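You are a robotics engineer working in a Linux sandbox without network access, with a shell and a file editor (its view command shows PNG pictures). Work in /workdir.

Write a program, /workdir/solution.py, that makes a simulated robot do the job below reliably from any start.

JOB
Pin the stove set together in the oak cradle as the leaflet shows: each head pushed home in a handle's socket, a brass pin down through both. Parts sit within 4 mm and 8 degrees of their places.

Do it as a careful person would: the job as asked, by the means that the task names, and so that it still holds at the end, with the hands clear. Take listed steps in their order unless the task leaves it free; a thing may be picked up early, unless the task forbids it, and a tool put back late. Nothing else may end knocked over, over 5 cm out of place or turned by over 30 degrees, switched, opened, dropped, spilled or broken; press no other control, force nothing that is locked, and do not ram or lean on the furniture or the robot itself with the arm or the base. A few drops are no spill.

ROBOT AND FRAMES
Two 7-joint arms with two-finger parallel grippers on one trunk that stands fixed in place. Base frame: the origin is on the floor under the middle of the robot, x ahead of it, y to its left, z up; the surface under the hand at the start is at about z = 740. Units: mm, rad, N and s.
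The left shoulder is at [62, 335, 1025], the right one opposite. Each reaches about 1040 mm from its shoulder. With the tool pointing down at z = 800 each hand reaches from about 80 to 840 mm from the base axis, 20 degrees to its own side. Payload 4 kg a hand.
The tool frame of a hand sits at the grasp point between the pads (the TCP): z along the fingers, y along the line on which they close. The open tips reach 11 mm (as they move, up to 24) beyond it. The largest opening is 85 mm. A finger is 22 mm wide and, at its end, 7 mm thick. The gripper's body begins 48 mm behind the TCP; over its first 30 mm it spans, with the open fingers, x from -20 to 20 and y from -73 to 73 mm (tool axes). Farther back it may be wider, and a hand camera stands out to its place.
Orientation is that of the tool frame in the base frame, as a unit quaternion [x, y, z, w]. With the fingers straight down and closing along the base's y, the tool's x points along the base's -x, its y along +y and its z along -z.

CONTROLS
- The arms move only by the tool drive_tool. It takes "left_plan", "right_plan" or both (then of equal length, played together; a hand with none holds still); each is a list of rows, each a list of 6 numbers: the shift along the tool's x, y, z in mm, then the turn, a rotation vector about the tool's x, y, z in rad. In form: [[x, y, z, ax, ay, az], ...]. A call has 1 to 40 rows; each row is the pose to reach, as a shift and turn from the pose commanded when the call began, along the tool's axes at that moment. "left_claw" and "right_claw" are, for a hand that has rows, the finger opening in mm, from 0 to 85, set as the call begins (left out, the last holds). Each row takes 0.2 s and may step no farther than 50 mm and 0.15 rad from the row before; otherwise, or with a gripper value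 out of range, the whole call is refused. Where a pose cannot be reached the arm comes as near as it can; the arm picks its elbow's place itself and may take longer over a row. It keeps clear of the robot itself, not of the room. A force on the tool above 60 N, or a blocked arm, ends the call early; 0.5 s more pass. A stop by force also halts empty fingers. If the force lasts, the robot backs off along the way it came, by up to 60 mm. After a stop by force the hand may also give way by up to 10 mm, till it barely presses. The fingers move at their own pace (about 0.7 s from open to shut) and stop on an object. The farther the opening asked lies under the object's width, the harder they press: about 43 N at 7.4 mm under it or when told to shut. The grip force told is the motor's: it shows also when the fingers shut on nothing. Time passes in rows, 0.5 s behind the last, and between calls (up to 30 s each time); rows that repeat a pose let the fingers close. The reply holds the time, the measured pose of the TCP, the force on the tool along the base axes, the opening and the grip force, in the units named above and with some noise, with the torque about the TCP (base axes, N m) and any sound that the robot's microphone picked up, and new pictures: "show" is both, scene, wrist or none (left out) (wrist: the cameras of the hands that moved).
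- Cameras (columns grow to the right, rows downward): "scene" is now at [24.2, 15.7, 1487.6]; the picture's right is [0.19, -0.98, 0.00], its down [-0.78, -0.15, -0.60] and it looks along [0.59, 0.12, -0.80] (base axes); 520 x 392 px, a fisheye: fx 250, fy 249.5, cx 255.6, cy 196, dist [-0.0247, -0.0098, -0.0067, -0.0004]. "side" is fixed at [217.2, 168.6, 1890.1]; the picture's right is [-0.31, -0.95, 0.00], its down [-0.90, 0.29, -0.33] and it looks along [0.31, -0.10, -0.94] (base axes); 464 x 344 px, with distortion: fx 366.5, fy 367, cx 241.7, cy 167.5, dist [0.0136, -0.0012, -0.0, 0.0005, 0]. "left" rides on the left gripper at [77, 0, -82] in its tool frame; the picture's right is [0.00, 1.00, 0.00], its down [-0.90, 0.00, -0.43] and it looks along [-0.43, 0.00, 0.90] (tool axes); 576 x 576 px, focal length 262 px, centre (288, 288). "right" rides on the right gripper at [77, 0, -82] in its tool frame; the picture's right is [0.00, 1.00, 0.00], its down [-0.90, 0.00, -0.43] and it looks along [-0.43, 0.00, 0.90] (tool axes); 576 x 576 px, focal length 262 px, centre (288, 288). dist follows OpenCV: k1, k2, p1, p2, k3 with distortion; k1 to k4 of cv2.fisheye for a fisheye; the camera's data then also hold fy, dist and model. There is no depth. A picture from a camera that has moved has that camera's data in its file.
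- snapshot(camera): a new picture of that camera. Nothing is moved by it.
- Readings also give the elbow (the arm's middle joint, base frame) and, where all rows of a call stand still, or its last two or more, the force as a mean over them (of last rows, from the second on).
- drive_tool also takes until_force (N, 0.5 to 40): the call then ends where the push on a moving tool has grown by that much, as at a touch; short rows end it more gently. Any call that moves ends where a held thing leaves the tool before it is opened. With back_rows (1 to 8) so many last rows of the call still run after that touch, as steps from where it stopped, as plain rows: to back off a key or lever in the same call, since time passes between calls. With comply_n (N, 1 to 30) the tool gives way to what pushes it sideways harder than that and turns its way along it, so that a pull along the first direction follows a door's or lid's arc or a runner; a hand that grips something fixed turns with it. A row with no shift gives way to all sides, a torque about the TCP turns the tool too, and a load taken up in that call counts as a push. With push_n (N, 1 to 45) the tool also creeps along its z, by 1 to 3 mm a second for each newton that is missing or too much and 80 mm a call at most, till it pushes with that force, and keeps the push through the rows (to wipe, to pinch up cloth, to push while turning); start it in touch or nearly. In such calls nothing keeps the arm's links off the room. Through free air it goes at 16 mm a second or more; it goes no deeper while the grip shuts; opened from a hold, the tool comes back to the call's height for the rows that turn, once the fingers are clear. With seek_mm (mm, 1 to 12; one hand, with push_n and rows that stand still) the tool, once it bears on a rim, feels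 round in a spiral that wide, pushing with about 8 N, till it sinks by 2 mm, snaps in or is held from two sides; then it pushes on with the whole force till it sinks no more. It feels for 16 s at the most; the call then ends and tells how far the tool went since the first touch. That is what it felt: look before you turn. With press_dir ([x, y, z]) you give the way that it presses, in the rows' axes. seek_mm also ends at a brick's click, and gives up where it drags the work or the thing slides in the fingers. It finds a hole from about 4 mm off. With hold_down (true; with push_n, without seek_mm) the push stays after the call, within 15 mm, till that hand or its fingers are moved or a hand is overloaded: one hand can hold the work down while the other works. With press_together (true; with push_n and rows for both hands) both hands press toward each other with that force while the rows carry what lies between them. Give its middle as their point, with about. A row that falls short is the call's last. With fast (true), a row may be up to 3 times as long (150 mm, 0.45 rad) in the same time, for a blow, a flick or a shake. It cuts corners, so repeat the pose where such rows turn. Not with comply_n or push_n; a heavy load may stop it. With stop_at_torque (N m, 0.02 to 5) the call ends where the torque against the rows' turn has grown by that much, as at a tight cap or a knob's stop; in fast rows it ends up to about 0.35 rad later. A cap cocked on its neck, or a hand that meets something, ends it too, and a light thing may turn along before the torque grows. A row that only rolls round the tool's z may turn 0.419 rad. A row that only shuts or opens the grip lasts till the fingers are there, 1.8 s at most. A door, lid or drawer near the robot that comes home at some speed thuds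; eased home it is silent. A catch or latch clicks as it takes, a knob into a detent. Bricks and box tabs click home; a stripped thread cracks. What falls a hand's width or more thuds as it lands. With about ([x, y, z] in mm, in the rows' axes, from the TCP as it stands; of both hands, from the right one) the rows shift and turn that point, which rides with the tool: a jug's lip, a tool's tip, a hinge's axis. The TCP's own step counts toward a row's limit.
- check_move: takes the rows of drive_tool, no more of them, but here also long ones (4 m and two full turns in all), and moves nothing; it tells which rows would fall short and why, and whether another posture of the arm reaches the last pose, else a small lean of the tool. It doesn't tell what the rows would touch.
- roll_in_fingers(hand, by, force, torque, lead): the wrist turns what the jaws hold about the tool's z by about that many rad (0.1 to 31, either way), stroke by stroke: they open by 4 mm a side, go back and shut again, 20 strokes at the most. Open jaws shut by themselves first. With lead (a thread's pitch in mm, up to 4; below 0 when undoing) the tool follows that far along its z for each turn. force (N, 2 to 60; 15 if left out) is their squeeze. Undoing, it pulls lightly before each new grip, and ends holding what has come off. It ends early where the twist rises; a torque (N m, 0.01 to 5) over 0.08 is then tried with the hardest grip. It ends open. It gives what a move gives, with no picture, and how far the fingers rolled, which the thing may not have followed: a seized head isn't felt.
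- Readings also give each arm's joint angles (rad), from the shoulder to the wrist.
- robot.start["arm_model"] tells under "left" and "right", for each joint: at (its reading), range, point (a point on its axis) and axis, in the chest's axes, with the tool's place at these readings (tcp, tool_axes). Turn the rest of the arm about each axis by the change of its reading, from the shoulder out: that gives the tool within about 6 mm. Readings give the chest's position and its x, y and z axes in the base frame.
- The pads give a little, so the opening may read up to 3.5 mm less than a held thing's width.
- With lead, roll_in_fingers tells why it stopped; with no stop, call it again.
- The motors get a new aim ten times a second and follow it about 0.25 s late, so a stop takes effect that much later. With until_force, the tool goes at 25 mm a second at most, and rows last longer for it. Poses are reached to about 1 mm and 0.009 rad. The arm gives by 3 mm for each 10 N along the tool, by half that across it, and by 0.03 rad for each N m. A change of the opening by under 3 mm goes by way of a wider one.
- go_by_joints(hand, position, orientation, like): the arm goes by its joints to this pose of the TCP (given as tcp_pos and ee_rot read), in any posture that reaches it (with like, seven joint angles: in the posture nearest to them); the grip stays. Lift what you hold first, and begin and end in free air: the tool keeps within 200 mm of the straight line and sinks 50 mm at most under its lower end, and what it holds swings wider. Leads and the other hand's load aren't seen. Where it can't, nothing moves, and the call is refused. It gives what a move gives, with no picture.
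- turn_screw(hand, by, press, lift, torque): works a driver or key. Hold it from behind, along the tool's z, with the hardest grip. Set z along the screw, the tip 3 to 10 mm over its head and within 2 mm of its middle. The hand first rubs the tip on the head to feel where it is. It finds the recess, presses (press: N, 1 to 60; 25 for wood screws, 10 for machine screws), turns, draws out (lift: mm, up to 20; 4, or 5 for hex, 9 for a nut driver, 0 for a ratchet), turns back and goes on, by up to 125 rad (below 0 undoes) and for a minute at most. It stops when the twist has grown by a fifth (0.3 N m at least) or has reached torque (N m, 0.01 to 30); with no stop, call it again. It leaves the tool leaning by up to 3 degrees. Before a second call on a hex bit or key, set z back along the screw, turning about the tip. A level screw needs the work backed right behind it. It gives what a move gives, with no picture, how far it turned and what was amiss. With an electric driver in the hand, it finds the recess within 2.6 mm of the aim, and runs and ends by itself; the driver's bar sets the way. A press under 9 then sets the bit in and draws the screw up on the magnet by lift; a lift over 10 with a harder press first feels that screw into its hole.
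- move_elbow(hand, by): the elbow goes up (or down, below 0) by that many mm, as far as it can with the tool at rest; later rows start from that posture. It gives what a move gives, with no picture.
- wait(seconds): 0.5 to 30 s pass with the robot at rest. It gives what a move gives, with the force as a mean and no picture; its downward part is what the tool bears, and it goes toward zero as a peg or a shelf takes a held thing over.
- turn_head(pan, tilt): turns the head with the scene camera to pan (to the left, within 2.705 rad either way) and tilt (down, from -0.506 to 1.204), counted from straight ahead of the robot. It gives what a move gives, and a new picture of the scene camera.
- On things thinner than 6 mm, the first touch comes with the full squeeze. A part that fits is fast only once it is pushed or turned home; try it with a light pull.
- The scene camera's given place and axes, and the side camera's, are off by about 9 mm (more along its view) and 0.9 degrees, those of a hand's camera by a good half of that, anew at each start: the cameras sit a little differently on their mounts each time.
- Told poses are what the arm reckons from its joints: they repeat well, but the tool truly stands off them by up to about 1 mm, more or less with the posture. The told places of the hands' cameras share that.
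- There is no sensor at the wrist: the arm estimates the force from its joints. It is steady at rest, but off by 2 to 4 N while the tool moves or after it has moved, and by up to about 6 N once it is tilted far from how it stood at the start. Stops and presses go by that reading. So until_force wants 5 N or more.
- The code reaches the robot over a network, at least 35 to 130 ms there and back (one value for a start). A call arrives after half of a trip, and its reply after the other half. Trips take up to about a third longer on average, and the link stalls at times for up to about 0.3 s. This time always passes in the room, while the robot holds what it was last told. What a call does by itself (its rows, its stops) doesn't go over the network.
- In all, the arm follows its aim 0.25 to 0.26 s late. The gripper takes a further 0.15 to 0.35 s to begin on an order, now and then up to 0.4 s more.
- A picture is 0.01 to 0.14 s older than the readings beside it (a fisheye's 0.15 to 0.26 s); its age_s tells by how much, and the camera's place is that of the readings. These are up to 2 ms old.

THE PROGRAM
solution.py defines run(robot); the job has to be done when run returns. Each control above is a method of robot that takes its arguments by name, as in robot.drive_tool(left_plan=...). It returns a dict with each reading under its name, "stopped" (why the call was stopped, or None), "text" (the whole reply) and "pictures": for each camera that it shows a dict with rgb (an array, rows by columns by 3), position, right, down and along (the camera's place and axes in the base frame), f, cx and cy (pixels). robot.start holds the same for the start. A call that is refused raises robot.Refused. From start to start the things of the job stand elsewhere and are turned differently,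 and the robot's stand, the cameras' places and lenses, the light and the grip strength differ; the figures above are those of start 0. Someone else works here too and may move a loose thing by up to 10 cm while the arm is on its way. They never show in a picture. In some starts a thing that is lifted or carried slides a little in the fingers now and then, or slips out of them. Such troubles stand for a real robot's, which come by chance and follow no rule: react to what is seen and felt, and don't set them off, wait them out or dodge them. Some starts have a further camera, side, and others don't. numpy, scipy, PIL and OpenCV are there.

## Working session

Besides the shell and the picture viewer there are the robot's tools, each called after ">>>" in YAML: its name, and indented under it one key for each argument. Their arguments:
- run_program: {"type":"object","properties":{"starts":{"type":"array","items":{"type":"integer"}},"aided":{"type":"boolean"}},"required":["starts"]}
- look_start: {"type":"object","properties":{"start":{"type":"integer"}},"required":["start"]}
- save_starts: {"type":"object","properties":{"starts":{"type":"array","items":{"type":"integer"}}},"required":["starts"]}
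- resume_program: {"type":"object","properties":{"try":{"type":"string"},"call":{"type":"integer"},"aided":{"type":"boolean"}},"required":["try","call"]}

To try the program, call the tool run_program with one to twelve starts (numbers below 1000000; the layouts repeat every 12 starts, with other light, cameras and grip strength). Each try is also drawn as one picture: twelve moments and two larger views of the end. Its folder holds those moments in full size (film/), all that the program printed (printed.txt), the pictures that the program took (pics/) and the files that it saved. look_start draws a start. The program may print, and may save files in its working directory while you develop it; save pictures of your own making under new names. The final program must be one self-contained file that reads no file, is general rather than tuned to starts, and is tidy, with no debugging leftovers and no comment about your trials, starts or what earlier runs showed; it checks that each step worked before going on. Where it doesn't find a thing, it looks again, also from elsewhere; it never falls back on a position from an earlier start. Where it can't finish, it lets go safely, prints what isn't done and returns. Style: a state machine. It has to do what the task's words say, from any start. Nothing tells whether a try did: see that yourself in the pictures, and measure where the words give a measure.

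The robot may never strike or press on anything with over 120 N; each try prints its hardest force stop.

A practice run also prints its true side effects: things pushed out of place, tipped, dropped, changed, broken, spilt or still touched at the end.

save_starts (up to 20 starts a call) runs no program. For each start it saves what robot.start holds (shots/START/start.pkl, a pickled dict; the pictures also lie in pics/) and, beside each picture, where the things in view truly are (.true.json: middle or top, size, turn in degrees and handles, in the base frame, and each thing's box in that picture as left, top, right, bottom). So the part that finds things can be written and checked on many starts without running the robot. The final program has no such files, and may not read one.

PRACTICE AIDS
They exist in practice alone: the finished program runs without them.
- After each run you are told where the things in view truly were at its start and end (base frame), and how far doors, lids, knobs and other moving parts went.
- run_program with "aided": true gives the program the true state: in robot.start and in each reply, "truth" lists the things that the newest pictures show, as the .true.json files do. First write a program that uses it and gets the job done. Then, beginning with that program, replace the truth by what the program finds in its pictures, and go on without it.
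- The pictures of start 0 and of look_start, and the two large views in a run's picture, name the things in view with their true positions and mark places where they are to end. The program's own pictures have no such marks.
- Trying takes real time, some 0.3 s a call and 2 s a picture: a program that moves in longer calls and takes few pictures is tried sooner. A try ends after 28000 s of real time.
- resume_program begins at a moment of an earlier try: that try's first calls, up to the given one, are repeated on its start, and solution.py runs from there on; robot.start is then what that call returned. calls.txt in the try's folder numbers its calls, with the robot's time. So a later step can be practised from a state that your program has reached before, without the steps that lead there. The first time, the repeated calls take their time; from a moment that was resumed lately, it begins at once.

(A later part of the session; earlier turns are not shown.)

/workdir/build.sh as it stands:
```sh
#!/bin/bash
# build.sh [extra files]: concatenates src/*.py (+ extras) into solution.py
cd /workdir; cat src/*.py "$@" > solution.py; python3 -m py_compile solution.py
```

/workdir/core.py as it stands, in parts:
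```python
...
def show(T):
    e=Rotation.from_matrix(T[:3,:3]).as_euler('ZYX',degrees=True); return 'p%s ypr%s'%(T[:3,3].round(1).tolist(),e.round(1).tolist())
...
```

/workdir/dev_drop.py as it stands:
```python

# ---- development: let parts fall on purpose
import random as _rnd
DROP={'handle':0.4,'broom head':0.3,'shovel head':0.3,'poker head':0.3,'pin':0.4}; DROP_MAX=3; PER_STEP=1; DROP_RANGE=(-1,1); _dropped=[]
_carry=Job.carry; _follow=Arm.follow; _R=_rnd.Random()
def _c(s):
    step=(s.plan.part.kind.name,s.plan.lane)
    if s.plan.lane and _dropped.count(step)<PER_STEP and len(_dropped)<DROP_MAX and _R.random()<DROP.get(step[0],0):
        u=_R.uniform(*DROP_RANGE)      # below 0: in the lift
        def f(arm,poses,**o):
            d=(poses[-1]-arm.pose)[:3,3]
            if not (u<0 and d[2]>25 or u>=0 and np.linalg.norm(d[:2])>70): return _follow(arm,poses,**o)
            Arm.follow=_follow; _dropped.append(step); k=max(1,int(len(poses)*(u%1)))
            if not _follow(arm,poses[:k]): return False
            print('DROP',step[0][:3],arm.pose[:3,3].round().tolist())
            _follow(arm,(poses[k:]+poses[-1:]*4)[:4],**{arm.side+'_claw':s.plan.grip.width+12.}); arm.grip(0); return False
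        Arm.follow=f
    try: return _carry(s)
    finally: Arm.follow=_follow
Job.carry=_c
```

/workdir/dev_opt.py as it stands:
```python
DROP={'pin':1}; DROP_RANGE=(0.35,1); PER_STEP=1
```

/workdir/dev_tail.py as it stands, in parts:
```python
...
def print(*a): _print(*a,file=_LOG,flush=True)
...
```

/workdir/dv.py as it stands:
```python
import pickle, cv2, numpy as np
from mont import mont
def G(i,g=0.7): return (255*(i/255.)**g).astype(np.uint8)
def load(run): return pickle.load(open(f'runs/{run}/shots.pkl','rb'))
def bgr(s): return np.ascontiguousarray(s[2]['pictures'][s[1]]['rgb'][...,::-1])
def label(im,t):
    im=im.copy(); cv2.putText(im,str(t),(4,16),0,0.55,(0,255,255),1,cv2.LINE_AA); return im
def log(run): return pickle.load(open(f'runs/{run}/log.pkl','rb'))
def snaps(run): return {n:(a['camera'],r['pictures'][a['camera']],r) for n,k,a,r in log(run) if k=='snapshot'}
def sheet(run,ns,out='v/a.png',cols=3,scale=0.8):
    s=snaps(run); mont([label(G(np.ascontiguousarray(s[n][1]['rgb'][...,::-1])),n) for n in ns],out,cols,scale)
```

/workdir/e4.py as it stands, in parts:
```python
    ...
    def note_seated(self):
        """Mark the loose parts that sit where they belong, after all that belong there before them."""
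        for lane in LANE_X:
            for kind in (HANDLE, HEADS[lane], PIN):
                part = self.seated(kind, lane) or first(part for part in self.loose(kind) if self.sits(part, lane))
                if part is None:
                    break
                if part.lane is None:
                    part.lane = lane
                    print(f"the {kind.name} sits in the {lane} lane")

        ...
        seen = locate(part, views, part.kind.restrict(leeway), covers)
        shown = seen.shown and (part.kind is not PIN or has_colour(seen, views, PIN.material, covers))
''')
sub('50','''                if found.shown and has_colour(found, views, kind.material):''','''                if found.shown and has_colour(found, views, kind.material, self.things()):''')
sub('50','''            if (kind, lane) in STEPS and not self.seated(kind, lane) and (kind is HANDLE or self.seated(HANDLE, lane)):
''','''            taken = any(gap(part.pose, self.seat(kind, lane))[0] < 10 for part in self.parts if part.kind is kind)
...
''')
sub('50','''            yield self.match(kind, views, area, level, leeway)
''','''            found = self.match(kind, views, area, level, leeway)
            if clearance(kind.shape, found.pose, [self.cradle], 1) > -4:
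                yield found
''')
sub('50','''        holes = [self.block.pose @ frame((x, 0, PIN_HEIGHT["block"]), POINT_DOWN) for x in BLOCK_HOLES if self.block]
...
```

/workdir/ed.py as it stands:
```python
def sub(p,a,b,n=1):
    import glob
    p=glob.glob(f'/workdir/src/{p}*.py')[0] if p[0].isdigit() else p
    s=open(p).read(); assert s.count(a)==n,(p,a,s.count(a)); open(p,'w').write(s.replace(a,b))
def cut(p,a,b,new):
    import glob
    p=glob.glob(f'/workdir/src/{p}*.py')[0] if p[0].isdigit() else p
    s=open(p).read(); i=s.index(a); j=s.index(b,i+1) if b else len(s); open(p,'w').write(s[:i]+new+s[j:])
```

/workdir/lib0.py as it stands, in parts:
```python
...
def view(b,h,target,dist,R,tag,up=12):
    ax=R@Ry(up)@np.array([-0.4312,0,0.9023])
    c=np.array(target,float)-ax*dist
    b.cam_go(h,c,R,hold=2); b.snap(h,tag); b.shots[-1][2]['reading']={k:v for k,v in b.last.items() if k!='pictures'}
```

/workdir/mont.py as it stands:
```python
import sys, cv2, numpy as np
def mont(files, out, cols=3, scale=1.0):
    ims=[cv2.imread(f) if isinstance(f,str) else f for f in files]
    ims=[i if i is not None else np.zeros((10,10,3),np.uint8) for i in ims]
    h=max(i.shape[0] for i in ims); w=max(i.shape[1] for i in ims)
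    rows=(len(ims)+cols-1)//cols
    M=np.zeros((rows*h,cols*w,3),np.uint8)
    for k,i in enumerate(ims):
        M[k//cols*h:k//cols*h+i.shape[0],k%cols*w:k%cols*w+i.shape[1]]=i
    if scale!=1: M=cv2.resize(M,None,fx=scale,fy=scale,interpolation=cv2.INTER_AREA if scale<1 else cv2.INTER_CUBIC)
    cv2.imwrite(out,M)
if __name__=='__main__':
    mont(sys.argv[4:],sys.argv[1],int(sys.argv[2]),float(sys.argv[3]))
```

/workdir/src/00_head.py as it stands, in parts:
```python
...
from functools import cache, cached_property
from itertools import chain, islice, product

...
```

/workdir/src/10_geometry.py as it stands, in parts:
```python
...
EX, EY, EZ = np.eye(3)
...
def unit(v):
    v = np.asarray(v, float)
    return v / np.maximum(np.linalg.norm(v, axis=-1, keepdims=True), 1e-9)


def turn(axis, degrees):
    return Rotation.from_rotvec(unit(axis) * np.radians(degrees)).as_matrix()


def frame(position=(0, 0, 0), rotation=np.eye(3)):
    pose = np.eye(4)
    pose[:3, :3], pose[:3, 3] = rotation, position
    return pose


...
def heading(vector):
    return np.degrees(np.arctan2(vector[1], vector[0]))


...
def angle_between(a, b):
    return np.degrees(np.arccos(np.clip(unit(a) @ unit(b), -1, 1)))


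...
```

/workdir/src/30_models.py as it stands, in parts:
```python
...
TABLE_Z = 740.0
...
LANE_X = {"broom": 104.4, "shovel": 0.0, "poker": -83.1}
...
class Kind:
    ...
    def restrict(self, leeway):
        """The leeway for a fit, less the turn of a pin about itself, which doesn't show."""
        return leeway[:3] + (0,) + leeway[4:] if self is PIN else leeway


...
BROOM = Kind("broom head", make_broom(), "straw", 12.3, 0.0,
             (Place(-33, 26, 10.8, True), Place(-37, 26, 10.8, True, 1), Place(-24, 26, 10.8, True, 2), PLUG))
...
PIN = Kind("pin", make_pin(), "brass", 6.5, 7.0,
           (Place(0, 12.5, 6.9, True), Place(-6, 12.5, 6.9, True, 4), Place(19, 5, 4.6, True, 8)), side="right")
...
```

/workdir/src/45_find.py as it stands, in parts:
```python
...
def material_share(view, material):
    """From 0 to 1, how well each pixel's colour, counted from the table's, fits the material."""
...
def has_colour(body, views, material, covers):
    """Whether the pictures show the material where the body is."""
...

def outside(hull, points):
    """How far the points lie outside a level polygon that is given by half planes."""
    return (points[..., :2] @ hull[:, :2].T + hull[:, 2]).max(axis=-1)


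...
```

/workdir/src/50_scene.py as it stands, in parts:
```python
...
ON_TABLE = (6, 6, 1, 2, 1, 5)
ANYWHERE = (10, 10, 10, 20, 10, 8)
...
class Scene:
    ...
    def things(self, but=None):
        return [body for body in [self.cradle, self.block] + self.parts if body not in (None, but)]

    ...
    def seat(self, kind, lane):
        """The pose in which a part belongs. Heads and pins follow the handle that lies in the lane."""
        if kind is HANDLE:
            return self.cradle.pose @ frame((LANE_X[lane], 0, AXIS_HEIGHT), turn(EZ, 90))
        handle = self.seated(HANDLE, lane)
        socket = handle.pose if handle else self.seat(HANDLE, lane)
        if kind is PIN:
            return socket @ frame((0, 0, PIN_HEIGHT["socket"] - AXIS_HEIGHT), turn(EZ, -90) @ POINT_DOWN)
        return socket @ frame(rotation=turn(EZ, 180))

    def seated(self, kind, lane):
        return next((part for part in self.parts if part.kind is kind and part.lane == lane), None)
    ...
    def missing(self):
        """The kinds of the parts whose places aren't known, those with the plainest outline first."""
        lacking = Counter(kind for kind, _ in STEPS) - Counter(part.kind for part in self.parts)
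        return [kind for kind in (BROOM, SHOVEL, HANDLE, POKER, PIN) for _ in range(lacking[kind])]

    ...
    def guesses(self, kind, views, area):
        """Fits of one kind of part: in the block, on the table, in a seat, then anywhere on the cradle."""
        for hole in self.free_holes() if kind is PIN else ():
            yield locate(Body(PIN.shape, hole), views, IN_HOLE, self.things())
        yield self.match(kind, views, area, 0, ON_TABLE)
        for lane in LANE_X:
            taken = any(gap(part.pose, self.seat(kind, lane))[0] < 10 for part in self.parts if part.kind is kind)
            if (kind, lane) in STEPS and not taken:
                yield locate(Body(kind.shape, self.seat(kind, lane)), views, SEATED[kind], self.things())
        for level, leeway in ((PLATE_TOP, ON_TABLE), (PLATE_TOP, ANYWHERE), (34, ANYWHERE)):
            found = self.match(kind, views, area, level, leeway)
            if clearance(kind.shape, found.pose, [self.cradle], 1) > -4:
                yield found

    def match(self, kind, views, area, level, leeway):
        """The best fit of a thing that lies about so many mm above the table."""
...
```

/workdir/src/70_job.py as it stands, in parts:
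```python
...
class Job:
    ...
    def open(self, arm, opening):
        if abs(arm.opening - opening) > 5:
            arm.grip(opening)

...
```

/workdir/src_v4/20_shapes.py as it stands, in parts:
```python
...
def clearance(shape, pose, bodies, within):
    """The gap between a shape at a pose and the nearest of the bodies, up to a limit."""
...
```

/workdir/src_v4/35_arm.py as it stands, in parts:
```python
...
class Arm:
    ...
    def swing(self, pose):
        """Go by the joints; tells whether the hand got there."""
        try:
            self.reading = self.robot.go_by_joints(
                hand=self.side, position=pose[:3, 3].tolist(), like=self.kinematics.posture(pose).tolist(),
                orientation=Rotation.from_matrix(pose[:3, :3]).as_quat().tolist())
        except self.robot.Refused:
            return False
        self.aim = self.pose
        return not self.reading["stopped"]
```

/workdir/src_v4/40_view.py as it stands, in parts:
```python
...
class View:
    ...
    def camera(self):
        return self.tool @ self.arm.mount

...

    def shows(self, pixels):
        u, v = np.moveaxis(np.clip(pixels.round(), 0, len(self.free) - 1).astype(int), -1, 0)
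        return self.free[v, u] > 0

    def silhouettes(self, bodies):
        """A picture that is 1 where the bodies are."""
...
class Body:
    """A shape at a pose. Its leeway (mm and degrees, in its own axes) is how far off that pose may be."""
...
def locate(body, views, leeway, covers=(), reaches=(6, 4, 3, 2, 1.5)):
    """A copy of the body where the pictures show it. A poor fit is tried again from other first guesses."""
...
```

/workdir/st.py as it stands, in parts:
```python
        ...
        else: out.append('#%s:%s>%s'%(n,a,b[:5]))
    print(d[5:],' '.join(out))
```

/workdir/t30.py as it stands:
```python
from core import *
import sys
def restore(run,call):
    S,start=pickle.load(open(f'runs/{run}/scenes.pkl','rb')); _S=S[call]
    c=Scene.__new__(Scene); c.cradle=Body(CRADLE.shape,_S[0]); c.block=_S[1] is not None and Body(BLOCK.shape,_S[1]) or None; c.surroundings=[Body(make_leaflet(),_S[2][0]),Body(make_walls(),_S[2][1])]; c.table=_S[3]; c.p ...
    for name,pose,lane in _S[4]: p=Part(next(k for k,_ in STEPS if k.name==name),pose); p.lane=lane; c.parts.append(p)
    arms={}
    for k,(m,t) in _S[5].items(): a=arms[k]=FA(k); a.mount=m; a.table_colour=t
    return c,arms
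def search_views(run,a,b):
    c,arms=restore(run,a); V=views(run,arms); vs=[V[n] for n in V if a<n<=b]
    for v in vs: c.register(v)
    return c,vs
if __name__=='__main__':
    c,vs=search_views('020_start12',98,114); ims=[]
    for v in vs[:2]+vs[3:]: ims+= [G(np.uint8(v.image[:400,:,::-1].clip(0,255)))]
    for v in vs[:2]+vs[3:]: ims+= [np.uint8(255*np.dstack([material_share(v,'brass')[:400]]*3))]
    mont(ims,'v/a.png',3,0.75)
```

View /workdir/v/a.png

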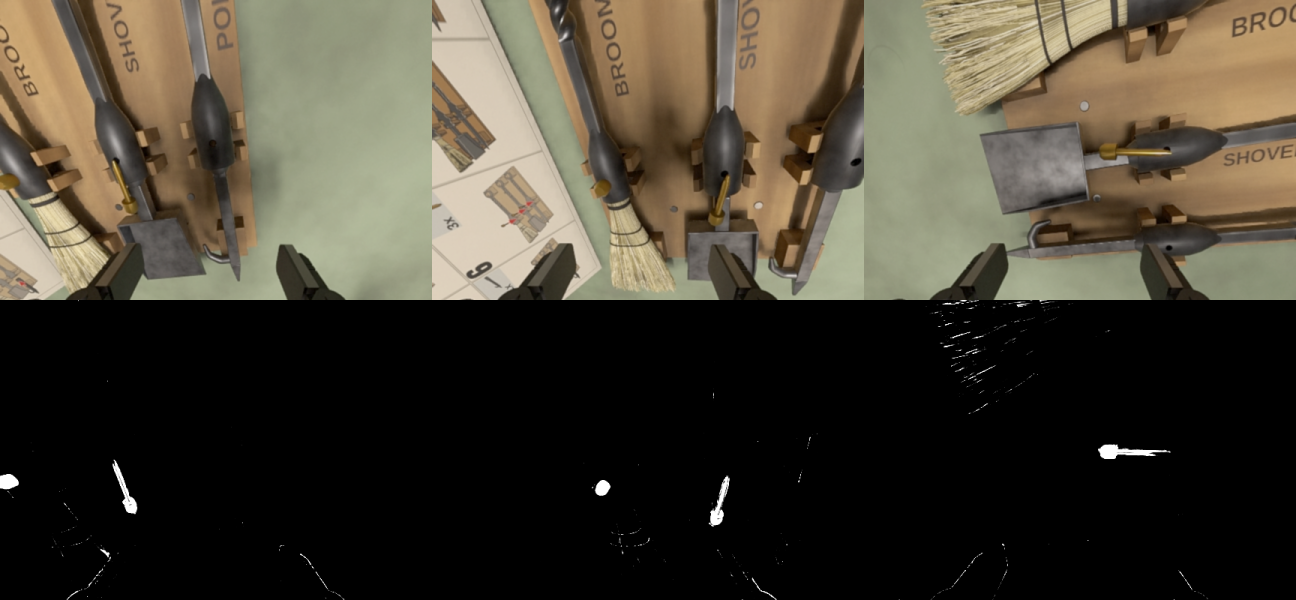

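```bash
cd /workdir && cat > e6.py <<'E'
from ed import *
sub('40','''    def shows(self, pixels):''','''    def ray(self, pixel):
        return self.camera[:3, :3] @ unit(np.r_[pixel - self.centre, self.focal])

    def shows(self, pixels):''')
sub('45','''def outside(hull, points):''','''def pin_rays(view, known):
    """Rays to the thickest point of the brass that no known thing explains and to its far end, or None."""
    brass = np.uint8((material_share(view, "brass") > 0.5) & (view.silhouettes(known) < 0.5)) * view.free
    brass = cv2.morphologyEx(brass, cv2.MORPH_CLOSE, np.ones((3, 3)))
    _, thickness, _, head = cv2.minMaxLoc(cv2.distanceTransform(brass, cv2.DIST_L2, 5))
    if thickness < 2.5:
        return None
    labels = cv2.connectedComponents(brass)[1]
    pixels = np.argwhere(labels == labels[head[::-1]])[:, ::-1]
    return view.ray(head), view.ray(pixels[np.linalg.norm(pixels - head, axis=1).argmax()])


def triangulate_pin(views, known):
    """Poses of a pin that lies anyhow, one from each two pictures that agree on its head."""
    sightings = [(view.camera[:3, 3], *rays) for view in views if (rays := pin_rays(view, known))]
    for (eye, head, point), (other_eye, other_head, other_point) in combinations(sightings, 2):
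        depths = np.linalg.lstsq(np.c_[head, -other_head], other_eye - eye, rcond=None)[0]
        a, b = eye + depths[0] * head, other_eye + depths[1] * other_head
        if np.linalg.norm(a - b) < 5 and TABLE_Z < a[2] < TABLE_Z + 110:
            axis = unit(np.cross(np.cross(head, point), np.cross(other_head, other_point)))
            axis *= np.sign(axis @ (point - head))
            yield frame((a + b) / 2, turn(EZ, heading(axis)) @ turn(EY, 90 - angle_between(axis, -EZ)))


def outside(hull, points):''')
sub('00','import chain, islice','import chain, combinations, islice')
sub('50','''        yield self.match(kind, views, area, 0, ON_TABLE)
''','''        yield self.match(kind, views, area, 0, ON_TABLE)
        bright = [part for part in self.parts if part.kind in (PIN, BROOM)]
        for pose in triangulate_pin(views, bright) if kind is PIN else ():
            yield locate(Body(PIN.shape, pose), views, PIN.restrict(ANYWHERE), self.things())
''')
sub('50','''            found = self.match(kind, views, area, level, leeway)
            if clearance(kind.shape, found.pose, [self.cradle], 1) > -4:
                yield found
''','''            yield self.match(kind, views, area, level, leeway)
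''')
sub('50','''                if found.shown and has_colour(found, views, kind.material, self.things()):
''','''                if (found.shown and has_colour(found, views, kind.material, self.things())
                        and clearance(kind.shape, found.pose, [self.cradle], 1) > -4):
''')
sub('50','''(part.kind is not PIN or has_colour(seen, views, PIN.material, covers))''','''(part.kind is not PIN or seen.support > 0.78 or has_colour(seen, views, PIN.material, covers))''')
E
python3 e6.py && ./build.sh && cat > t31.py <<'E'
from t30 import *
import re
for run in sys.argv[1:]:
    for l in open(f'runs/{run}/dev.txt'):
        m=re.match(r'#(\d+)-(\d+) search>',l)
        if not m or int(m[1])>620: continue
        c,vs=search_views(run,int(m[1])-1,int(m[2]))
        if PIN not in c.missing(): continue
        out=[]
        for pose in triangulate_pin(vs,[p for p in c.parts if p.kind in (PIN,BROOM)]):
            b=locate(Body(PIN.shape,pose),vs,PIN.restrict(ANYWHERE),c.things()); out.append((round(b.support,2),b.seen,show(b.pose)))
        print(run[:3],m[1],len(vs),[o[0] for o in out],max(out)[1:] if out else '')
E
python3 t31.py 020_start12 019_start12 021_start12 2>&1 | sed 's/np.float64//g' | cut -c1-170
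```

```text
020 23 4 [(0.88), (0.88), (0.88), (0.88), (0.87), (0.88)] (444, 'p[597.3, -154.3, 747.2] ypr[108.6, -15.5, 0.0]')
020 99 4 [(0.8), (0.8), (0.81), (0.64), (0.8), (0.78)] (445, 'p[643.9, 131.4, 799.1] ypr[-99.7, -13.3, 0.1]')
020 115 5 [] 
020 128 4 [(0.81), (0.81), (0.69), (0.84), (0.8), (0.77)] (449, 'p[643.9, 131.4, 799.4] ypr[-98.5, -15.1, 0.4]')
020 137 5 [(0.83), (0.74)] (35, 'p[754.7, -123.9, 748.8] ypr[154.4, 47.4, -0.8]')
020 148 4 [(0.77), (0.77), (0.71), (0.76), (0.77), (0.77)] (445, 'p[643.8, 131.1, 799.5] ypr[-99.7, -12.8, -0.0]')
020 173 4 [(0.94), (0.94), (0.37), (0.94), (0.95)] (354, 'p[677.1, 141.6, 759.1] ypr[42.3, 6.8, -0.0]')
020 314 4 [(0.48), (0.59), (0.7), (0.57), (0.78)] (359, 'p[586.9, 137.6, 759.0] ypr[-15.7, -0.9, 0.1]')
020 342 4 [(0.7), (0.61), (0.92), (0.68)] (333, 'p[586.4, 137.6, 759.3] ypr[-14.5, 6.3, 0.1]')
020 371 4 [(0.85), (0.68), (0.93), (0.93)] (333, 'p[586.4, 137.6, 759.3] ypr[-14.5, 6.5, 0.1]')
019 23 4 [(0.93), (0.87), (0.91)] (425, 'p[694.7, 39.1, 759.0] ypr[-122.2, 6.5, -0.0]')
019 97 4 [(0.87), (0.58), (0.69), (0.66), (0.86), (0.86)] (373, 'p[676.6, 1.3, 758.9] ypr[124.0, 5.9, 0.0]')
019 141 4 [(0.75)] (32, 'p[562.1, -97.6, 744.9] ypr[-109.6, -56.8, -1.0]')
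019 197 4 [(0.81), (0.81), (0.81), (0.7), (0.82), (0.77)] (440, 'p[603.2, -28.0, 760.4] ypr[21.4, -46.3, 1.6]')
021 23 4 [] 
021 58 4 [(0.89), (0.86), (0.89), (0.66), (0.54), (0.57)] (418, 'p[593.0, 11.2, 759.1] ypr[-89.1, 6.4, -0.0]')
021 134 4 [(0.82), (0.81), (0.82), (0.8), (0.81), (0.81)] (391, 'p[498.4, 51.6, 747.2] ypr[11.6, -16.5, 1.5]')
```

```bash
cd /workdir && cat > e7.py <<'E'
from ed import *
cut('50','''        bright = [part''','''        for lane in LANE_X:
            taken''','''        if kind is PIN:
            poses = triangulate_pin(views, [part for part in self.parts if part.kind in (PIN, BROOM)])
            fits = [locate(Body(PIN.shape, pose), views, PIN.restrict(ANYWHERE), self.things()) for pose in poses]
            yield from sorted(fits, key=lambda found: -found.support)
''')
sub('50','if (found.shown and has_colour(found','if (found.shown and found.seen > 40 and has_colour(found')
E
python3 e7.py && echo "DROP={'handle':0.6,'broom head':0.3,'shovel head':0.3,'poker head':0.4,'pin':0.3}; DROP_RANGE=(0.4,1); DROP_MAX=4" > dev_opt.py && ./build.sh dev_tail.py dev_drop.py dev_opt.py
```

```text
(no output)
```

>>> run_program:
  starts: [1,2,7,11]
  aided: true

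```text
start 1: the program ran to its end; ended at 1185 s after 538 calls; force stops 0; side effects: none; picture: runs/022_start1/film.png
truly, at the start (base frame, mm): socket handle middle [674.0, -198.0, 751.0], turned -3.0 degrees; poker head middle [522.0, 345.0, 749.0], turned -86.0 degrees; brass pin middle [512.0, -226.0, 770.0], turned -90.0 degrees; socket handle middle [663.0, -262.0, 751.0], turned 0.0 degrees; shovel head middle [626.0, 387.0, 752.0], turned -93.0 degrees; brass pin middle [512.0, -269.0, 771.0], turned -90.0 degrees; socket handle middle [777.0, -344.0, 751.0], turned -10.0 degrees; stove broom head middle [881.0, 406.0, 752.0], turned 137.0 degrees; brass pin middle [513.0, -314.0, 771.0], turned -90.0 degrees
truly, at the end (base frame, mm): socket handle middle [742.0, -6.0, 786.0], turned -90.0 degrees; poker head middle [567.0, 164.0, 785.0], turned -89.0 degrees; brass pin middle [556.0, 88.0, 788.0], turned -117.0 degrees; socket handle middle [638.0, -6.0, 786.0], turned -90.0 degrees; shovel head middle [639.0, 161.0, 785.0], turned -90.0 degrees; brass pin middle [639.0, 88.0, 788.0], turned -117.0 degrees; socket handle middle [555.0, -6.0, 786.0], turned -90.0 degrees; stove broom head middle [743.0, 164.0, 785.0], turned -91.0 degrees; brass pin middle [741.0, 88.0, 788.0], turned -118.0 degrees
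['The stove set is pinned together.\n'] calls 538

start 2: the program ran to its end; ended at 1901 s after 904 calls; force stops 0; side effects: none; picture: runs/022_start2/film.png
truly, at the start (base frame, mm): socket handle middle [656.0, -124.0, 751.0], turned 5.0 degrees; poker head middle [471.0, 400.0, 749.0], turned -106.0 degrees; brass pin middle [512.0, -176.0, 770.0], turned -90.0 degrees; socket handle middle [742.0, -235.0, 751.0], turned 1.0 degrees; shovel head middle [644.0, 421.0, 752.0], turned -69.0 degrees; brass pin middle [512.0, -219.0, 771.0], turned -90.0 degrees; socket handle middle [648.0, -346.0, 751.0], turned -1.0 degrees; stove broom head middle [803.0, 520.0, 752.0], turned -87.0 degrees; brass pin middle [513.0, -264.0, 771.0], turned -90.0 degrees
truly, at the end (base frame, mm): socket handle middle [742.0, 44.0, 786.0], turned -90.0 degrees; poker head middle [554.0, 214.0, 798.0], turned -90.0 degrees; brass pin middle [638.0, 138.0, 788.0], turned -90.0 degrees; socket handle middle [554.0, 44.0, 786.0], turned -90.0 degrees; shovel head middle [638.0, 211.0, 785.0], turned -90.0 degrees; brass pin middle [588.0, 138.0, 757.0], turned -94.0 degrees; socket handle middle [638.0, 44.0, 786.0], turned -90.0 degrees; stove broom head middle [741.0, 213.0, 785.0], turned -90.0 degrees
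['Not done: pin in the poker lane\n'] calls 904

start 7: the program ran to its end; ended at 745 s after 381 calls; force stops 0; side effects: none; picture: runs/022_start7/film.png
truly, at the start (base frame, mm): socket handle middle [693.0, -260.0, 751.0], turned 6.0 degrees; poker head middle [678.0, 232.0, 749.0], turned -59.0 degrees; brass pin middle [562.0, -326.0, 770.0], turned -90.0 degrees; socket handle middle [704.0, -347.0, 751.0], turned -10.0 degrees; shovel head middle [440.0, 123.0, 752.0], turned 8.0 degrees; brass pin middle [562.0, -370.0, 771.0], turned -90.0 degrees; socket handle middle [752.0, -477.0, 751.0], turned -16.0 degrees; stove broom head middle [931.0, 372.0, 752.0], turned 37.0 degrees; brass pin middle [563.0, -414.0, 771.0], turned -90.0 degrees
truly, at the end (base frame, mm): socket handle middle [792.0, -106.0, 786.0], turned -90.0 degrees; poker head middle [618.0, 64.0, 785.0], turned -90.0 degrees; socket handle middle [688.0, -106.0, 786.0], turned -90.0 degrees; shovel head middle [690.0, 61.0, 785.0], turned -92.0 degrees; socket handle middle [605.0, -107.0, 786.0], turned -90.0 degrees; stove broom head middle [793.0, 63.0, 785.0], turned -91.0 degrees
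['The stove set is pinned together.\n'] calls 381

start 11: the program ran to its end; ended at 862 s after 431 calls; force stops 0; side effects: none; picture: runs/022_start11/film.png
truly, at the start (base frame, mm): socket handle middle [661.0, -205.0, 751.0], turned -2.0 degrees; poker head middle [516.0, 356.0, 749.0], turned -91.0 degrees; brass pin middle [512.0, -276.0, 770.0], turned -90.0 degrees; socket handle middle [748.0, -307.0, 751.0], turned -3.0 degrees; shovel head middle [657.0, 378.0, 752.0], turned -90.0 degrees; brass pin middle [512.0, -319.0, 771.0], turned -90.0 degrees; socket handle middle [761.0, -428.0, 751.0], turned 13.0 degrees; stove broom head middle [793.0, 387.0, 752.0], turned 105.0 degrees; brass pin middle [513.0, -364.0, 771.0], turned -90.0 degrees
truly, at the end (base frame, mm): socket handle middle [742.0, -57.0, 786.0], turned -90.0 degrees; poker head middle [568.0, 114.0, 785.0], turned -90.0 degrees; socket handle middle [639.0, -56.0, 786.0], turned -90.0 degrees; shovel head middle [638.0, 111.0, 785.0], turned -90.0 degrees; socket handle middle [555.0, -57.0, 786.0], turned -90.0 degrees; stove broom head middle [743.0, 113.0, 785.0], turned -91.0 degrees
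['The stove set is pinned together.\n'] calls 431
```

```bash
cd /workdir && sed -i "s/    print(d\[5:\],' '.join(out))/    L=' '.join(out).split('\\\\n'); print(d[5:],'\\\\n'.join(l for l in L if not re.fullmatch(r'  #\\\\d+ [^#]*\\\\] ok ',l) or 'DROP' in l))/" st.py && python3 st.py 022 | cut -c1-200 | head -70
```

```text
022_start1 
  #26 r handle->broom c3 w12 p0 o30@[569,-262,757][-179,-3,-0] DROP han [712 -145 854] S 
  #51 r handle->[610,-280,770][90,-3,-68] c0 w12 p0 r90 sw22 o38@[672,-63,769][116,-1,-77] #68:check>SEARC S 
  #102 r handle->shovel c0 w12 p0 o30@[643,-283,758][85,-4,0] DROP han [637 -191 853] S 
  #151 r handle->poker c0 w12 p-5 o30@[684,-328,757][170,-3,0] DROP han [571 -18 856] SOUND 162 heard: thud S 
  #176 r handle->poker c0 w12 p0 o30@[555,84,788][94,3,-14] S? #199:choose>SEARC S 
  #210 r handle->[460,70,770][90,-3,-68] c0 w12 p0 r90 sw10 o30@[557,64,790][103,-4,-91] #228:check>SEARC S 
  #263 l broom->[760,520,752][90,0,0] c0 w26 p-5 r-15 o44@[826,456,753][137,-1,-2] #269:descend>SEARC S 
  #285 l broom->[760,520,752][90,0,0] c0 w26 p-24 r-15 o44@[855,521,754][136,-1,-0] STOP 295 drive_tool stopped in row 11 (left hand): the held thing left S 
  #308 l broom->[760,520,752][90,0,0] c0 w26 p0 r-15 o44@[812,525,753][113,-0,-1] STOP 317 drive_tool stopped in row 9 (left hand): the held thing left  S 
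  #330 l broom->[760,520,752][90,0,0] c0 w26 p0 r-15 o44@[810,534,753][115,-1,-1] 
  #370 l broom->broom c1 w26 p0 r5 o44@[743,90,786][-89,-1,0] #376:grip>INSER ok 
  #405 l poker->poker c0 w11 p-5 o29@[516,265,754][-85,-3,0] STOP 414 drive_tool stopped in row 8 (left hand): the held thing left  S 
  #509 r pin->poker c0 w12 p90 sw120 o30@[512,-226,790][176,89,87] ok OK calls 538 time [1185.4]
022_start11 
  #71 r handle->poker c0 w12 p0 o30@[669,-449,757][-167,-2,0] SOUND 81 heard: thud DROP han [662 -234 854] S 
  #96 r handle->poker c0 w12 p0 o30@[622,-259,756][152,-3,0] [0.2,0.8,3.4] 
  #120 l broom->broom c4 w26 p16 r-5 o44@[773,461,751][104,1,-2] #142:insert>LINE_ #153:insert>LINE_ #164:insert>LINE_ #166:line_up>PUT_A #167:put_aside>LOWER [-87.5,5.3,2.0] 
  #172 l broom->broom c1 w26 p0 r5 o44@[736,125,787][-90,-0,1] #183:line_up>PUT_A aside l broom->[760,320,752][-135,0,0] c0 w26 p-6 r4 sw6 o44@[741,81,840][-89,-5,0] 
  #193 l broom->broom c1 w26 p0 r5 o44@[757,318,752][-136,-0,-0] #202:line_up>PUT_A aside l broom->[760,320,752][-135,0,0] c0 w26 p-2 r4 sw2 o44@[741,83,786][-88,2,0] 
  #240 l shovel->shovel c0 w13 p0 o31@[656,305,751][-90,-0,0] DROP sho [641 139 853] S 
  #292 l poker->poker c0 w11 p-5 o29@[500,280,753][-91,-3,0] STOP 302 drive_tool stopped in row 3 (left hand): the held thing left  S 
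  #342 r pin->broom c1 w12 p75 sw120 o30@[513,-364,790][169,88,79] DROP pin [732 32 889] S 
  #402 r pin->poker c0 w12 p90 sw120 o30@[512,-275,790][166,88,76] ok OK calls 431 time [861.6]
022_start2 
  #26 r handle->broom c4 w12 p10 o30@[560,-132,757][-175,-3,-0] DROP han [737 50 858] SOUND 37 heard: thud S 
  #51 r handle->shovel c0 w12 p0 o30@[552,-344,757][179,-2,-0] DROP han [649 -100 855] S? #76:choose>SEARC S 
  #133 l broom->broom c2 w26 p0 r10 o44@[805,442,753][-87,-0,-0] #139:descend>SEARC S 
  #199 l poker->poker c0 w11 p0 o29@[435,327,754][-105,-3,-0] DROP pok [494 307 854] S 
  #224 l poker->poker c0 w11 p0 o29@[487,243,754][-101,-2,0] [1.5,1.2,6.3] 
  #248 l poker->poker c0 w11 p0 o29@[555,136,787][-90,0,6] #254:grip>INSER [0.9,0.3,7.9] 
  #260 l poker->poker c0 w11 p0 o29@[554,136,786][-90,0,7] #268:grip>INSER [1.0,0.2,6.8] 
  #274 l poker->poker c0 w11 p0 o29@[554,136,786][-89,0,6] #282:grip>INSER [1.5,1.0,6.4] 
  #288 l poker->poker c0 w11 p0 o29@[554,136,787][-89,0,6] #296:grip>INSER [1.0,0.7,5.2] 
  #333 r pin->shovel c1 w12 p75 sw90 o30@[511,-219,790][176,88,86] DROP pin [557 -82 890] S 
  #366 l shovel->[410,120,752][-90,0,0] c0 w13 p0 o31@[638,136,786][-89,0,0] 
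  #386 r handle->[410,20,757][90,-3,0] c0 w12 p0 o30@[637,137,786][89,-0,-0] 
  #406 r pin->[610,-180,746][-90,7,0] c0 w12 p15 o30@[613,-30,757][-90,3,-0] 
  #495 r pin->poker c5 w12 p55 o30@[606,-179,746][-86,7,0] #514:insert>LINE_ #522:insert>LINE_ #533:insert>LINE_ #544:check>SEARC S 
  #563 l poker->[410,120,753][-90,-3,0] c0 w11 p0 o29@[554,136,786][-89,0,1] 
  #583 r handle->[410,20,757][90,-3,0] c0 w12 p0 o30@[554,137,786][90,0,0] 
  #603 l pin->[460,320,746][90,7,0] c0 w12 p15 sw15 o22@[601,138,759][177,9,0] 
  #672 r pin->poker c5 w12 p55 o30@[460,320,747][90,7,-0] #687:insert>LINE_ #693:insert>LINE_ #701:insert>LINE_ #704:line_up>PUT_A aside r pin->[512,-264,790][168,88,78] c0 w12 p39 r-0 sw16 o30@[550,1
  #732 r pin->poker c6 w12 p55 o30@[546,-328,749][-60,6,-0] #752:insert>LINE_ #762:insert>LINE_ #773:insert>LINE_ #784:insert>LINE_ #795:insert>PUT_A aside r pin->[460,120,746][90,7,0] c0 w12 p49 r-2 
  #807 r pin->poker c6 w12 p55 sw5 o30@[460,121,746][89,6,-0] STOP 807 drive_tool stopped in row 2 (right hand): the arm was blocked 
  #808 r pin->poker c6 w12 p55 sw5 o30@[460,121,746][89,6,-0] #828:insert>LINE_ #835:insert>LINE_ #840:insert>LINE_ #853:check>SEARC S #871:choose>SEARC S #887:choose>SEARC S Not done: pin in the poke
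022_start7 
  #26 r handle->broom c4 w12 p-5 o30@[597,-268,758][-174,-3,-0] DROP han [750 -199 855] S 
  #98 r handle->poker c0 w12 p-5 o30@[660,-449,757][163,-3,0] DROP han [676 -280 855] S 
  #144 l broom->[810,470,752][45,0,0] c0 w26 p44 r-5 o44@[996,419,753][36,1,-0] 
  #164 l broom->broom c4 w26 p16 r10 o44@[809,470,752][45,-0,-0] DROP bro [769 193 856] SOUND 175 heard: thud S 
  #213 l poker->[710,270,753][-45,-3,0] c0 w11 p0 o29@[707,161,753][-59,-3,0] 
  #252 l poker->poker c0 w11 p-5 o29@[709,270,754][-45,-2,-0] DROP pok [637 176 854] S 
  #355 r pin->poker c0 w12 p90 sw60 o30@[562,-324,790][143,89,53] ok OK calls 381 time [744.7]
```

```bash
cd /workdir && F=runs/022_start2/dev.txt; sed -n '/^DROP pok/,/^#248-/p' $F | grep -v "han v\|sho v\|pin v\|bro v" | cut -c1-110 | head -16; F=runs/022_start11/dev.txt; sed -n '/^#120-/,/^#213-/p' $F | grep -v "han v\|sho v\|pin v\|pok v" | cut -c1-125 | head -62
```

```text
DROP pok [494.0, 307.0, 854.0]
the poker head isn't in the fingers
#208-214 carry>SEARCH  cpu0
     fit#110 pok v217 0.80/1043 [-0.2,-1.5,1.0,0.6,0.6,-1.0] x4
#215-223 search>CHOOSE missing [] cpu3
#224-223 choose>APPROACH l poker head->poker c0.0 w11 p0 r0 sw0 o29 at [487.6, 243.9, 754.3][-101.0, -2.8, 0.7
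     fit#111 pok v227 0.81/234 [0.1,0.2,0.1,0.4,0.1,-0.0]
     fit#112 pok v231 0.82/192 [0.0,0.0,0.3,0.0,0.0,-0.0]
#232-232 grip>CARRY w12.0 cpu0
     fit#113 pok v235 0.86/123 [0.2,-0.7,1.1,-1.0,-0.8,-0.1]
     fit#115 pok v237 0.82/124 [-0.1,0.5,-0.4,-0.3,-0.1,0.1]
     fit#117 pok v239 0.83/121 [0.1,-0.2,1.1,-0.1,0.6,0.2]
     fit#119 pok v241 0.83/121 [0.1,-0.4,0.2,0.4,0.1,-0.1]
#235-242 line_up>INSERT hold [0.3,-0.8,2.0,-1.0,-0.3,0.1] drift [-0.0,-0.3,-0.7,0.0,0.1,0.0] cpu1
#243-243 insert>RELEASE [1.6,-0.4,0.5,-0.0,1.1,-0.1] F[-1.0, 2.0, -4.0] cpu0
     fit#122 pok v247 0.85/181 [1.8,0.7,0.0,6.4,0.1,-0.1]
#120-119 choose>APPROACH l broom head->broom c4.6 w26 p16 r-5 sw0 o44 at [773.6, 461.6, 751.7][104.7, 1.2, -2.0] cpu5
     fit#41 bro v125 0.84/232 [-1.9,-0.0,-0.1,-0.6,-1.4,0.1]
     fit#42 bro v129 0.84/128 [-0.2,0.2,0.2,0.0,0.1,0.2]
#130-130 grip>CARRY w28.1 cpu0
     fit#43 bro v134 0.88/89 [-1.5,0.0,2.3,0.0,-0.2,-0.1]
     fit#45 bro v136 0.94/88 [-0.2,-0.0,-0.7,1.5,0.2,0.0]
     fit#47 bro v138 0.92/88 [-0.1,0.1,0.1,0.9,-0.2,-0.1]
     fit#49 bro v140 0.95/88 [-0.2,-0.1,-0.2,0.5,0.5,-0.0]
#134-141 line_up>INSERT hold [-2.0,0.0,1.6,2.9,0.3,-0.2] drift [0.4,0.0,0.0,0.2,0.0,0.0] cpu2
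#142-144 insert>LINE_UP [-81.4,-4.0,0.0,0.7,1.4,0.3] F[0.0, -1.0, 1.0] cpu0
     fit#51 bro v145 0.94/87 [-0.2,0.5,0.0,0.0,-0.3,0.6]
     fit#53 bro v147 0.90/87 [-0.3,0.2,0.0,0.1,0.2,0.2]
     fit#55 bro v149 0.88/86 [0.1,0.2,0.3,0.0,-0.2,0.2]
     fit#57 bro v151 0.90/87 [0.0,0.1,0.3,-0.1,0.0,0.1]
#145-152 line_up>INSERT hold [-2.2,0.9,2.2,2.9,0.0,1.0] drift [0.4,-0.2,-0.7,-0.0,0.0,-0.0] cpu2
#153-155 insert>LINE_UP [-80.1,-3.9,0.3,0.8,1.1,0.2] F[2.0, -3.0, 4.0] cpu0
     fit#59 bro v156 0.94/89 [0.3,0.2,-0.4,-0.5,-0.8,0.5]
     fit#61 bro v158 0.94/89 [-0.1,0.5,-0.4,0.4,0.7,0.3]
     fit#63 bro v160 0.94/89 [-0.1,-0.2,-0.2,0.2,-0.2,0.1]
     fit#65 bro v162 0.93/89 [-0.0,0.2,0.0,0.1,-0.2,0.0]
#156-163 line_up>INSERT hold [-2.2,1.7,1.2,3.1,-0.6,1.9] drift [0.2,0.0,-0.5,-0.1,0.0,0.0] cpu2
#164-165 insert>LINE_UP [-80.6,-3.8,1.8,0.9,1.1,0.2] F[-0.0, -1.0, 1.0] cpu0
     fit#67 bro v166 0.89/98 [-1.3,-1.5,1.6,-0.4,-2.1,-1.5]
#166-166 line_up>PUT_ASIDE hold [-3.5,0.1,2.7,2.8,-2.7,0.3] drift [0.3,-0.1,-0.2,0.0,-0.0,-0.0] cpu0
#167-166 put_aside>LOWER  cpu9
     fit#70 bro v171 0.68/187 [-0.4,0.3,0.0,1.2,0.0,0.3]
#171-171 check>CHOOSE [-87.5, 5.3, 2.0] cpu1
#172-171 choose>APPROACH l broom head->broom c1.1 w26 p0 r5 sw0 o44 at [736.2, 125.4, 787.2][-90.9, -0.9, 1.8] cpu2
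     fit#71 bro v175 0.61/240 [-2.9,1.7,-1.7,-7.7,-2.1,1.1]
     fit#72 bro v179 0.73/153 [-0.4,-1.5,0.1,-0.0,0.2,-0.0]
#180-180 grip>CARRY w27.6 cpu0
     fit#73 bro v183 0.67/88 [-0.7,-0.6,4.4,0.6,-6.1,0.2]
#183-183 line_up>PUT_ASIDE hold [-0.7,-0.6,4.4,0.6,-6.1,0.2] drift [-0.2,0.8,-0.7,-0.1,0.0,-0.0] cpu0
#184-183 put_aside>CARRY l broom head->[760.0, 320.0, 752.3][-135.0, 0.0, 0.0] c0.0 w26 p-6 r4 sw6 o44 at [741.6, 81.2, 840.8
#184-185 carry>SET_DOWN  cpu0
     fit#75 bro v186 0.77/117 [0.0,-0.3,0.1,1.4,-4.7,0.3]
#186-188 set_down>RELEASE [-0.6,-0.1,-1.8,-0.3,0.3,-0.1] F[-0.0, -0.0, 2.0] cpu0
     fit#76 bro v192 0.90/246 [3.5,-0.4,0.5,-0.2,-0.0,-0.9]
#193-192 choose>APPROACH l broom head->broom c1.3 w26 p0 r5 sw0 o44 at [757.6, 318.3, 752.8][-136.0, -0.0, -0.2] cpu1
     fit#77 bro v194 0.87/246 [0.0,-0.4,0.1,-0.1,-0.8,-0.1]
     fit#78 bro v198 0.81/149 [-0.2,0.1,0.2,-0.0,0.1,-0.5]
#199-199 grip>CARRY w27.1 cpu0
     fit#79 bro v202 0.89/90 [-0.0,-0.8,0.5,-0.3,-0.0,-0.6]
     fit#81 bro v204 0.87/93 [-0.0,0.1,0.1,0.9,-0.1,-0.2]
     fit#83 bro v206 0.93/86 [-2.1,0.2,2.9,0.5,-3.2,0.5]
     fit#85 bro v208 0.87/79 [-1.7,-0.4,-2.1,0.2,1.5,0.6]
#202-208 line_up>PUT_ASIDE hold [-3.7,-0.7,1.3,1.3,-1.8,0.4] drift [-0.1,0.5,-0.5,-0.1,0.0,-0.0] cpu1
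#209-208 put_aside>CARRY l broom head->[760.0, 320.0, 752.3][-135.0, 0.0, 0.0] c0.0 w26 p-2 r4 sw2 o44 at [741.1, 83.2, 786.3
#209-210 carry>SET_DOWN  cpu0
     fit#87 bro v211 0.75/81 [-3.3,-0.7,3.0,0.7,-3.9,-0.2]
#211-213 set_down>RELEASE [0.1,0.6,1.3,0.1,0.1,-0.1] F[-1.0, -1.0, 2.0] cpu0
     fit#88 bro v217 0.89/246 [0.2,0.7,0.3,0.3,-0.0,-0.3]
#218-217 choose>APPROACH l broom head->broom c1.2 w26 p0 r5 sw0 o44 at [760.7, 318.9, 752.6][-135.4, -0.0, 0.3] cpu1
     fit#89 bro v219 0.87/246 [-0.0,0.2,0.2,0.3,-0.5,0.0]
     fit#90 bro v223 0.81/149 [-0.1,-0.5,0.2,-0.2,0.1,-0.5]
#224-224 grip>CARRY w27.1 cpu0
     fit#91 bro v227 0.85/93 [0.9,-0.4,0.1,0.1,-0.4,-0.3]
     fit#93 bro v229 0.84/93 [-0.1,-0.4,0.2,-0.3,-0.2,-0.2]
     fit#95 bro v231 0.85/88 [0.3,-0.1,0.5,0.4,0.0,0.1]
     fit#97 bro v233 0.90/89 [-0.2,0.0,0.4,0.9,0.5,-0.1]
#227-234 line_up>INSERT hold [0.8,-0.8,1.2,1.1,-0.1,-0.5] drift [-0.0,0.4,-1.5,-0.1,0.0,0.0] cpu1
#235-235 insert>RELEASE [1.7,1.9,-1.3,-0.3,2.4,0.6] F[-3.0, 12.0, 1.0] cpu0
```

```bash
cd /workdir && python3 - <<'E'
from dv import *
for n,k,a,r in log('022_start11'):
    if n in (141,142,143,144,146,148,150,152,153,154,155,164,165) and k=='drive_tool':
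        p=a['left_plan']; print(n,len(p),np.round(p[-1][:3],1),a.get('until_force'),r['left_tcp_pos'],r['left_ft_force'],r['time_s'],(r['stopped'] or '')[:110])
s=snaps('022_start11'); s2=snaps('022_start2')
g=lambda s,n:label(G(np.ascontiguousarray(s[n][1]['rgb'][...,::-1])),n)
mont([g(s,140),g(s,145),g(s,171),g(s2,227),g(s2,241),g(s2,247)],'v/a.png',3,0.75)
E
```

```text
141 2 [-0.6 -1.9 -1. ] 10 [741.7, 121.4, 801.4] [-0.2, -0.1, 1.6] 301.1 
142 22 [53.3 -1.4 13.4] 13 [741.2, 106.0, 802.0] [3.0, 1.5, 0.1] 303.3 
143 6 [6.8 0.  1.8] 20 [741.2, 100.2, 801.9] [2.8, 2.3, 0.8] 305.0 
144 11 [-60.8  -0.3 -16.5] None [739.2, 160.8, 801.8] [0.0, -1.3, 0.9] 307.8 
146 2 [ 4.3  2.1 -8.2] None [738.3, 157.9, 810.3] [-0.5, 0.6, 0.9] 309.1 
148 2 [-1.6 -0.3 -0.3] None [738.7, 160.0, 810.0] [-0.6, -1.0, 0.6] 310.6 
150 2 [-0.2 -0.1  0.4] None [738.7, 160.1, 810.0] [-0.9, -1.2, 1.0] 312.0 
152 2 [1.7 0.1 0.5] None [738.3, 158.5, 809.2] [0.1, -1.2, 0.1] 313.4 
153 22 [51.6 -2.1 23.8] 13 [741.0, 103.7, 801.9] [2.6, 0.3, 2.3] 318.3 
154 6 [ 6.8 -0.1  1.8] 20 [741.0, 98.5, 802.2] [4.7, 2.7, 2.1] 320.1 
155 11 [-60.9   0.9 -16. ] None [739.0, 157.6, 801.9] [1.5, -3.0, 4.1] 322.8 
164 22 [51.9 -3.  23.1] 13 [740.5, 116.1, 803.5] [1.5, 12.4, 0.0] 333.7 
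165 10 [-54.3   1.6 -13.5] None [739.1, 159.3, 804.8] [-0.3, -1.0, 0.6] 336.2 
```

View /workdir/v/a.png

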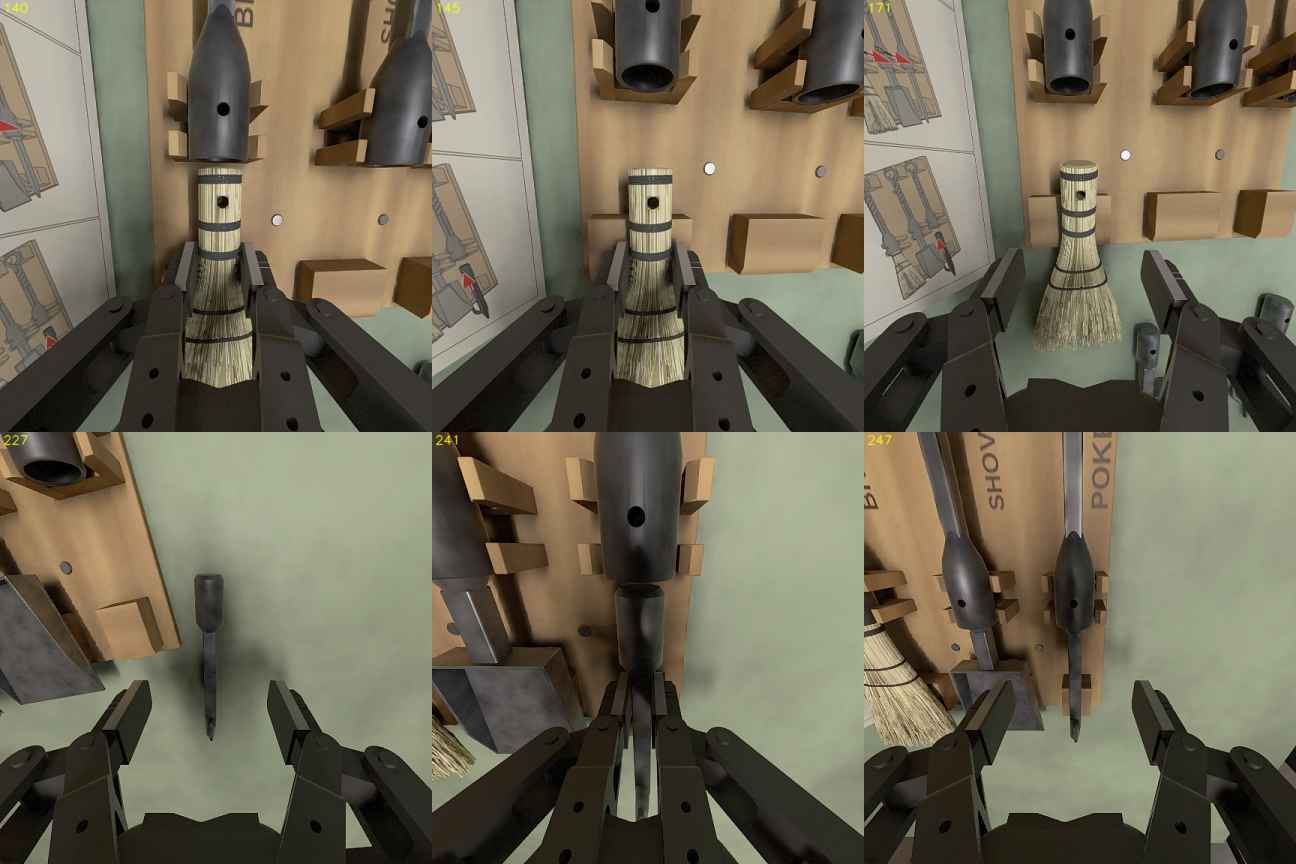

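```bash
cd /workdir && python3 - <<'E'
from dv import *
import re,glob,collections
for n,k,a,r in log('022_start11'):
    if n in (142,): print(r['text'][:900]); print([k for k in r if k not in('text',) and not k.startswith(('left','right'))])
C=collections.Counter()
for d in sorted(glob.glob('runs/01[2-9]*')+glob.glob('runs/02*')):
    try: L=log(d[5:])
    except Exception: continue
    for n,k,a,r in L:
        if k in('drive_tool','go_by_joints'):
            t=r['text']; first=re.sub(r'[-\d.]+','#',t.split('time_s')[0])[:150]
            C[(k[:5],bool(r['stopped']),first)]+=1
for k,v in C.most_common(): print(v,k)
E
```

```text
time_s: 303.3
left_tcp_pos: [741.2, 106.0, 802.0]
left_ee_rot: [0.713, -0.686, 0.049, 0.134]
left_ft_force: [3.0, 1.5, 0.1]
left_moment: [0.12, -0.06, 0.1]
left_grip_width: 28.1
left_grasp_force: 37.7
left_joint angles: [0.192, 1.477, -1.025, 0.033, 0.74, 1.7, 1.281]
left_elbow: [471.8, 257.9, 1070.0]
left hand out of reach, approached as far as the arm can: row 8 (row 8: joint 4 at its end (1 is at the shoulder); short by 4.0 mm and 0.0 rad)
right_tcp_pos: [380.3, -300.1, 999.9]
right_ee_rot: [1.0, -0.002, 0.002, 0.002]
right_ft_force: [-1.7, 1.4, -0.7]
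right_moment: [-0.13, -0.33, 0.0]
right_grip_width: 70.3
right_grasp_force: 0.0
right_joint angles: [0.147, 0.086, 0.059, 1.929, -0.002, 1.126, -0.091]
right_elbow: [97.1, -330.0, 1444.2]
left joints allow a turn about the tool's z of: [1.745, -4.189]
chest position: [0.1, -0.0, 1024.9]
chest axes: [[1.0, 0.0, -0.0001], [0.0, 1.0, 0.0], 
['stopped', 'time_s', 'chest position', 'chest axes', 'head pan, tilt', 'truth', 'pictures']
6045 ('drive', False, '')
1695 ('go_by', False, '')
279 ('drive', True, '')
```

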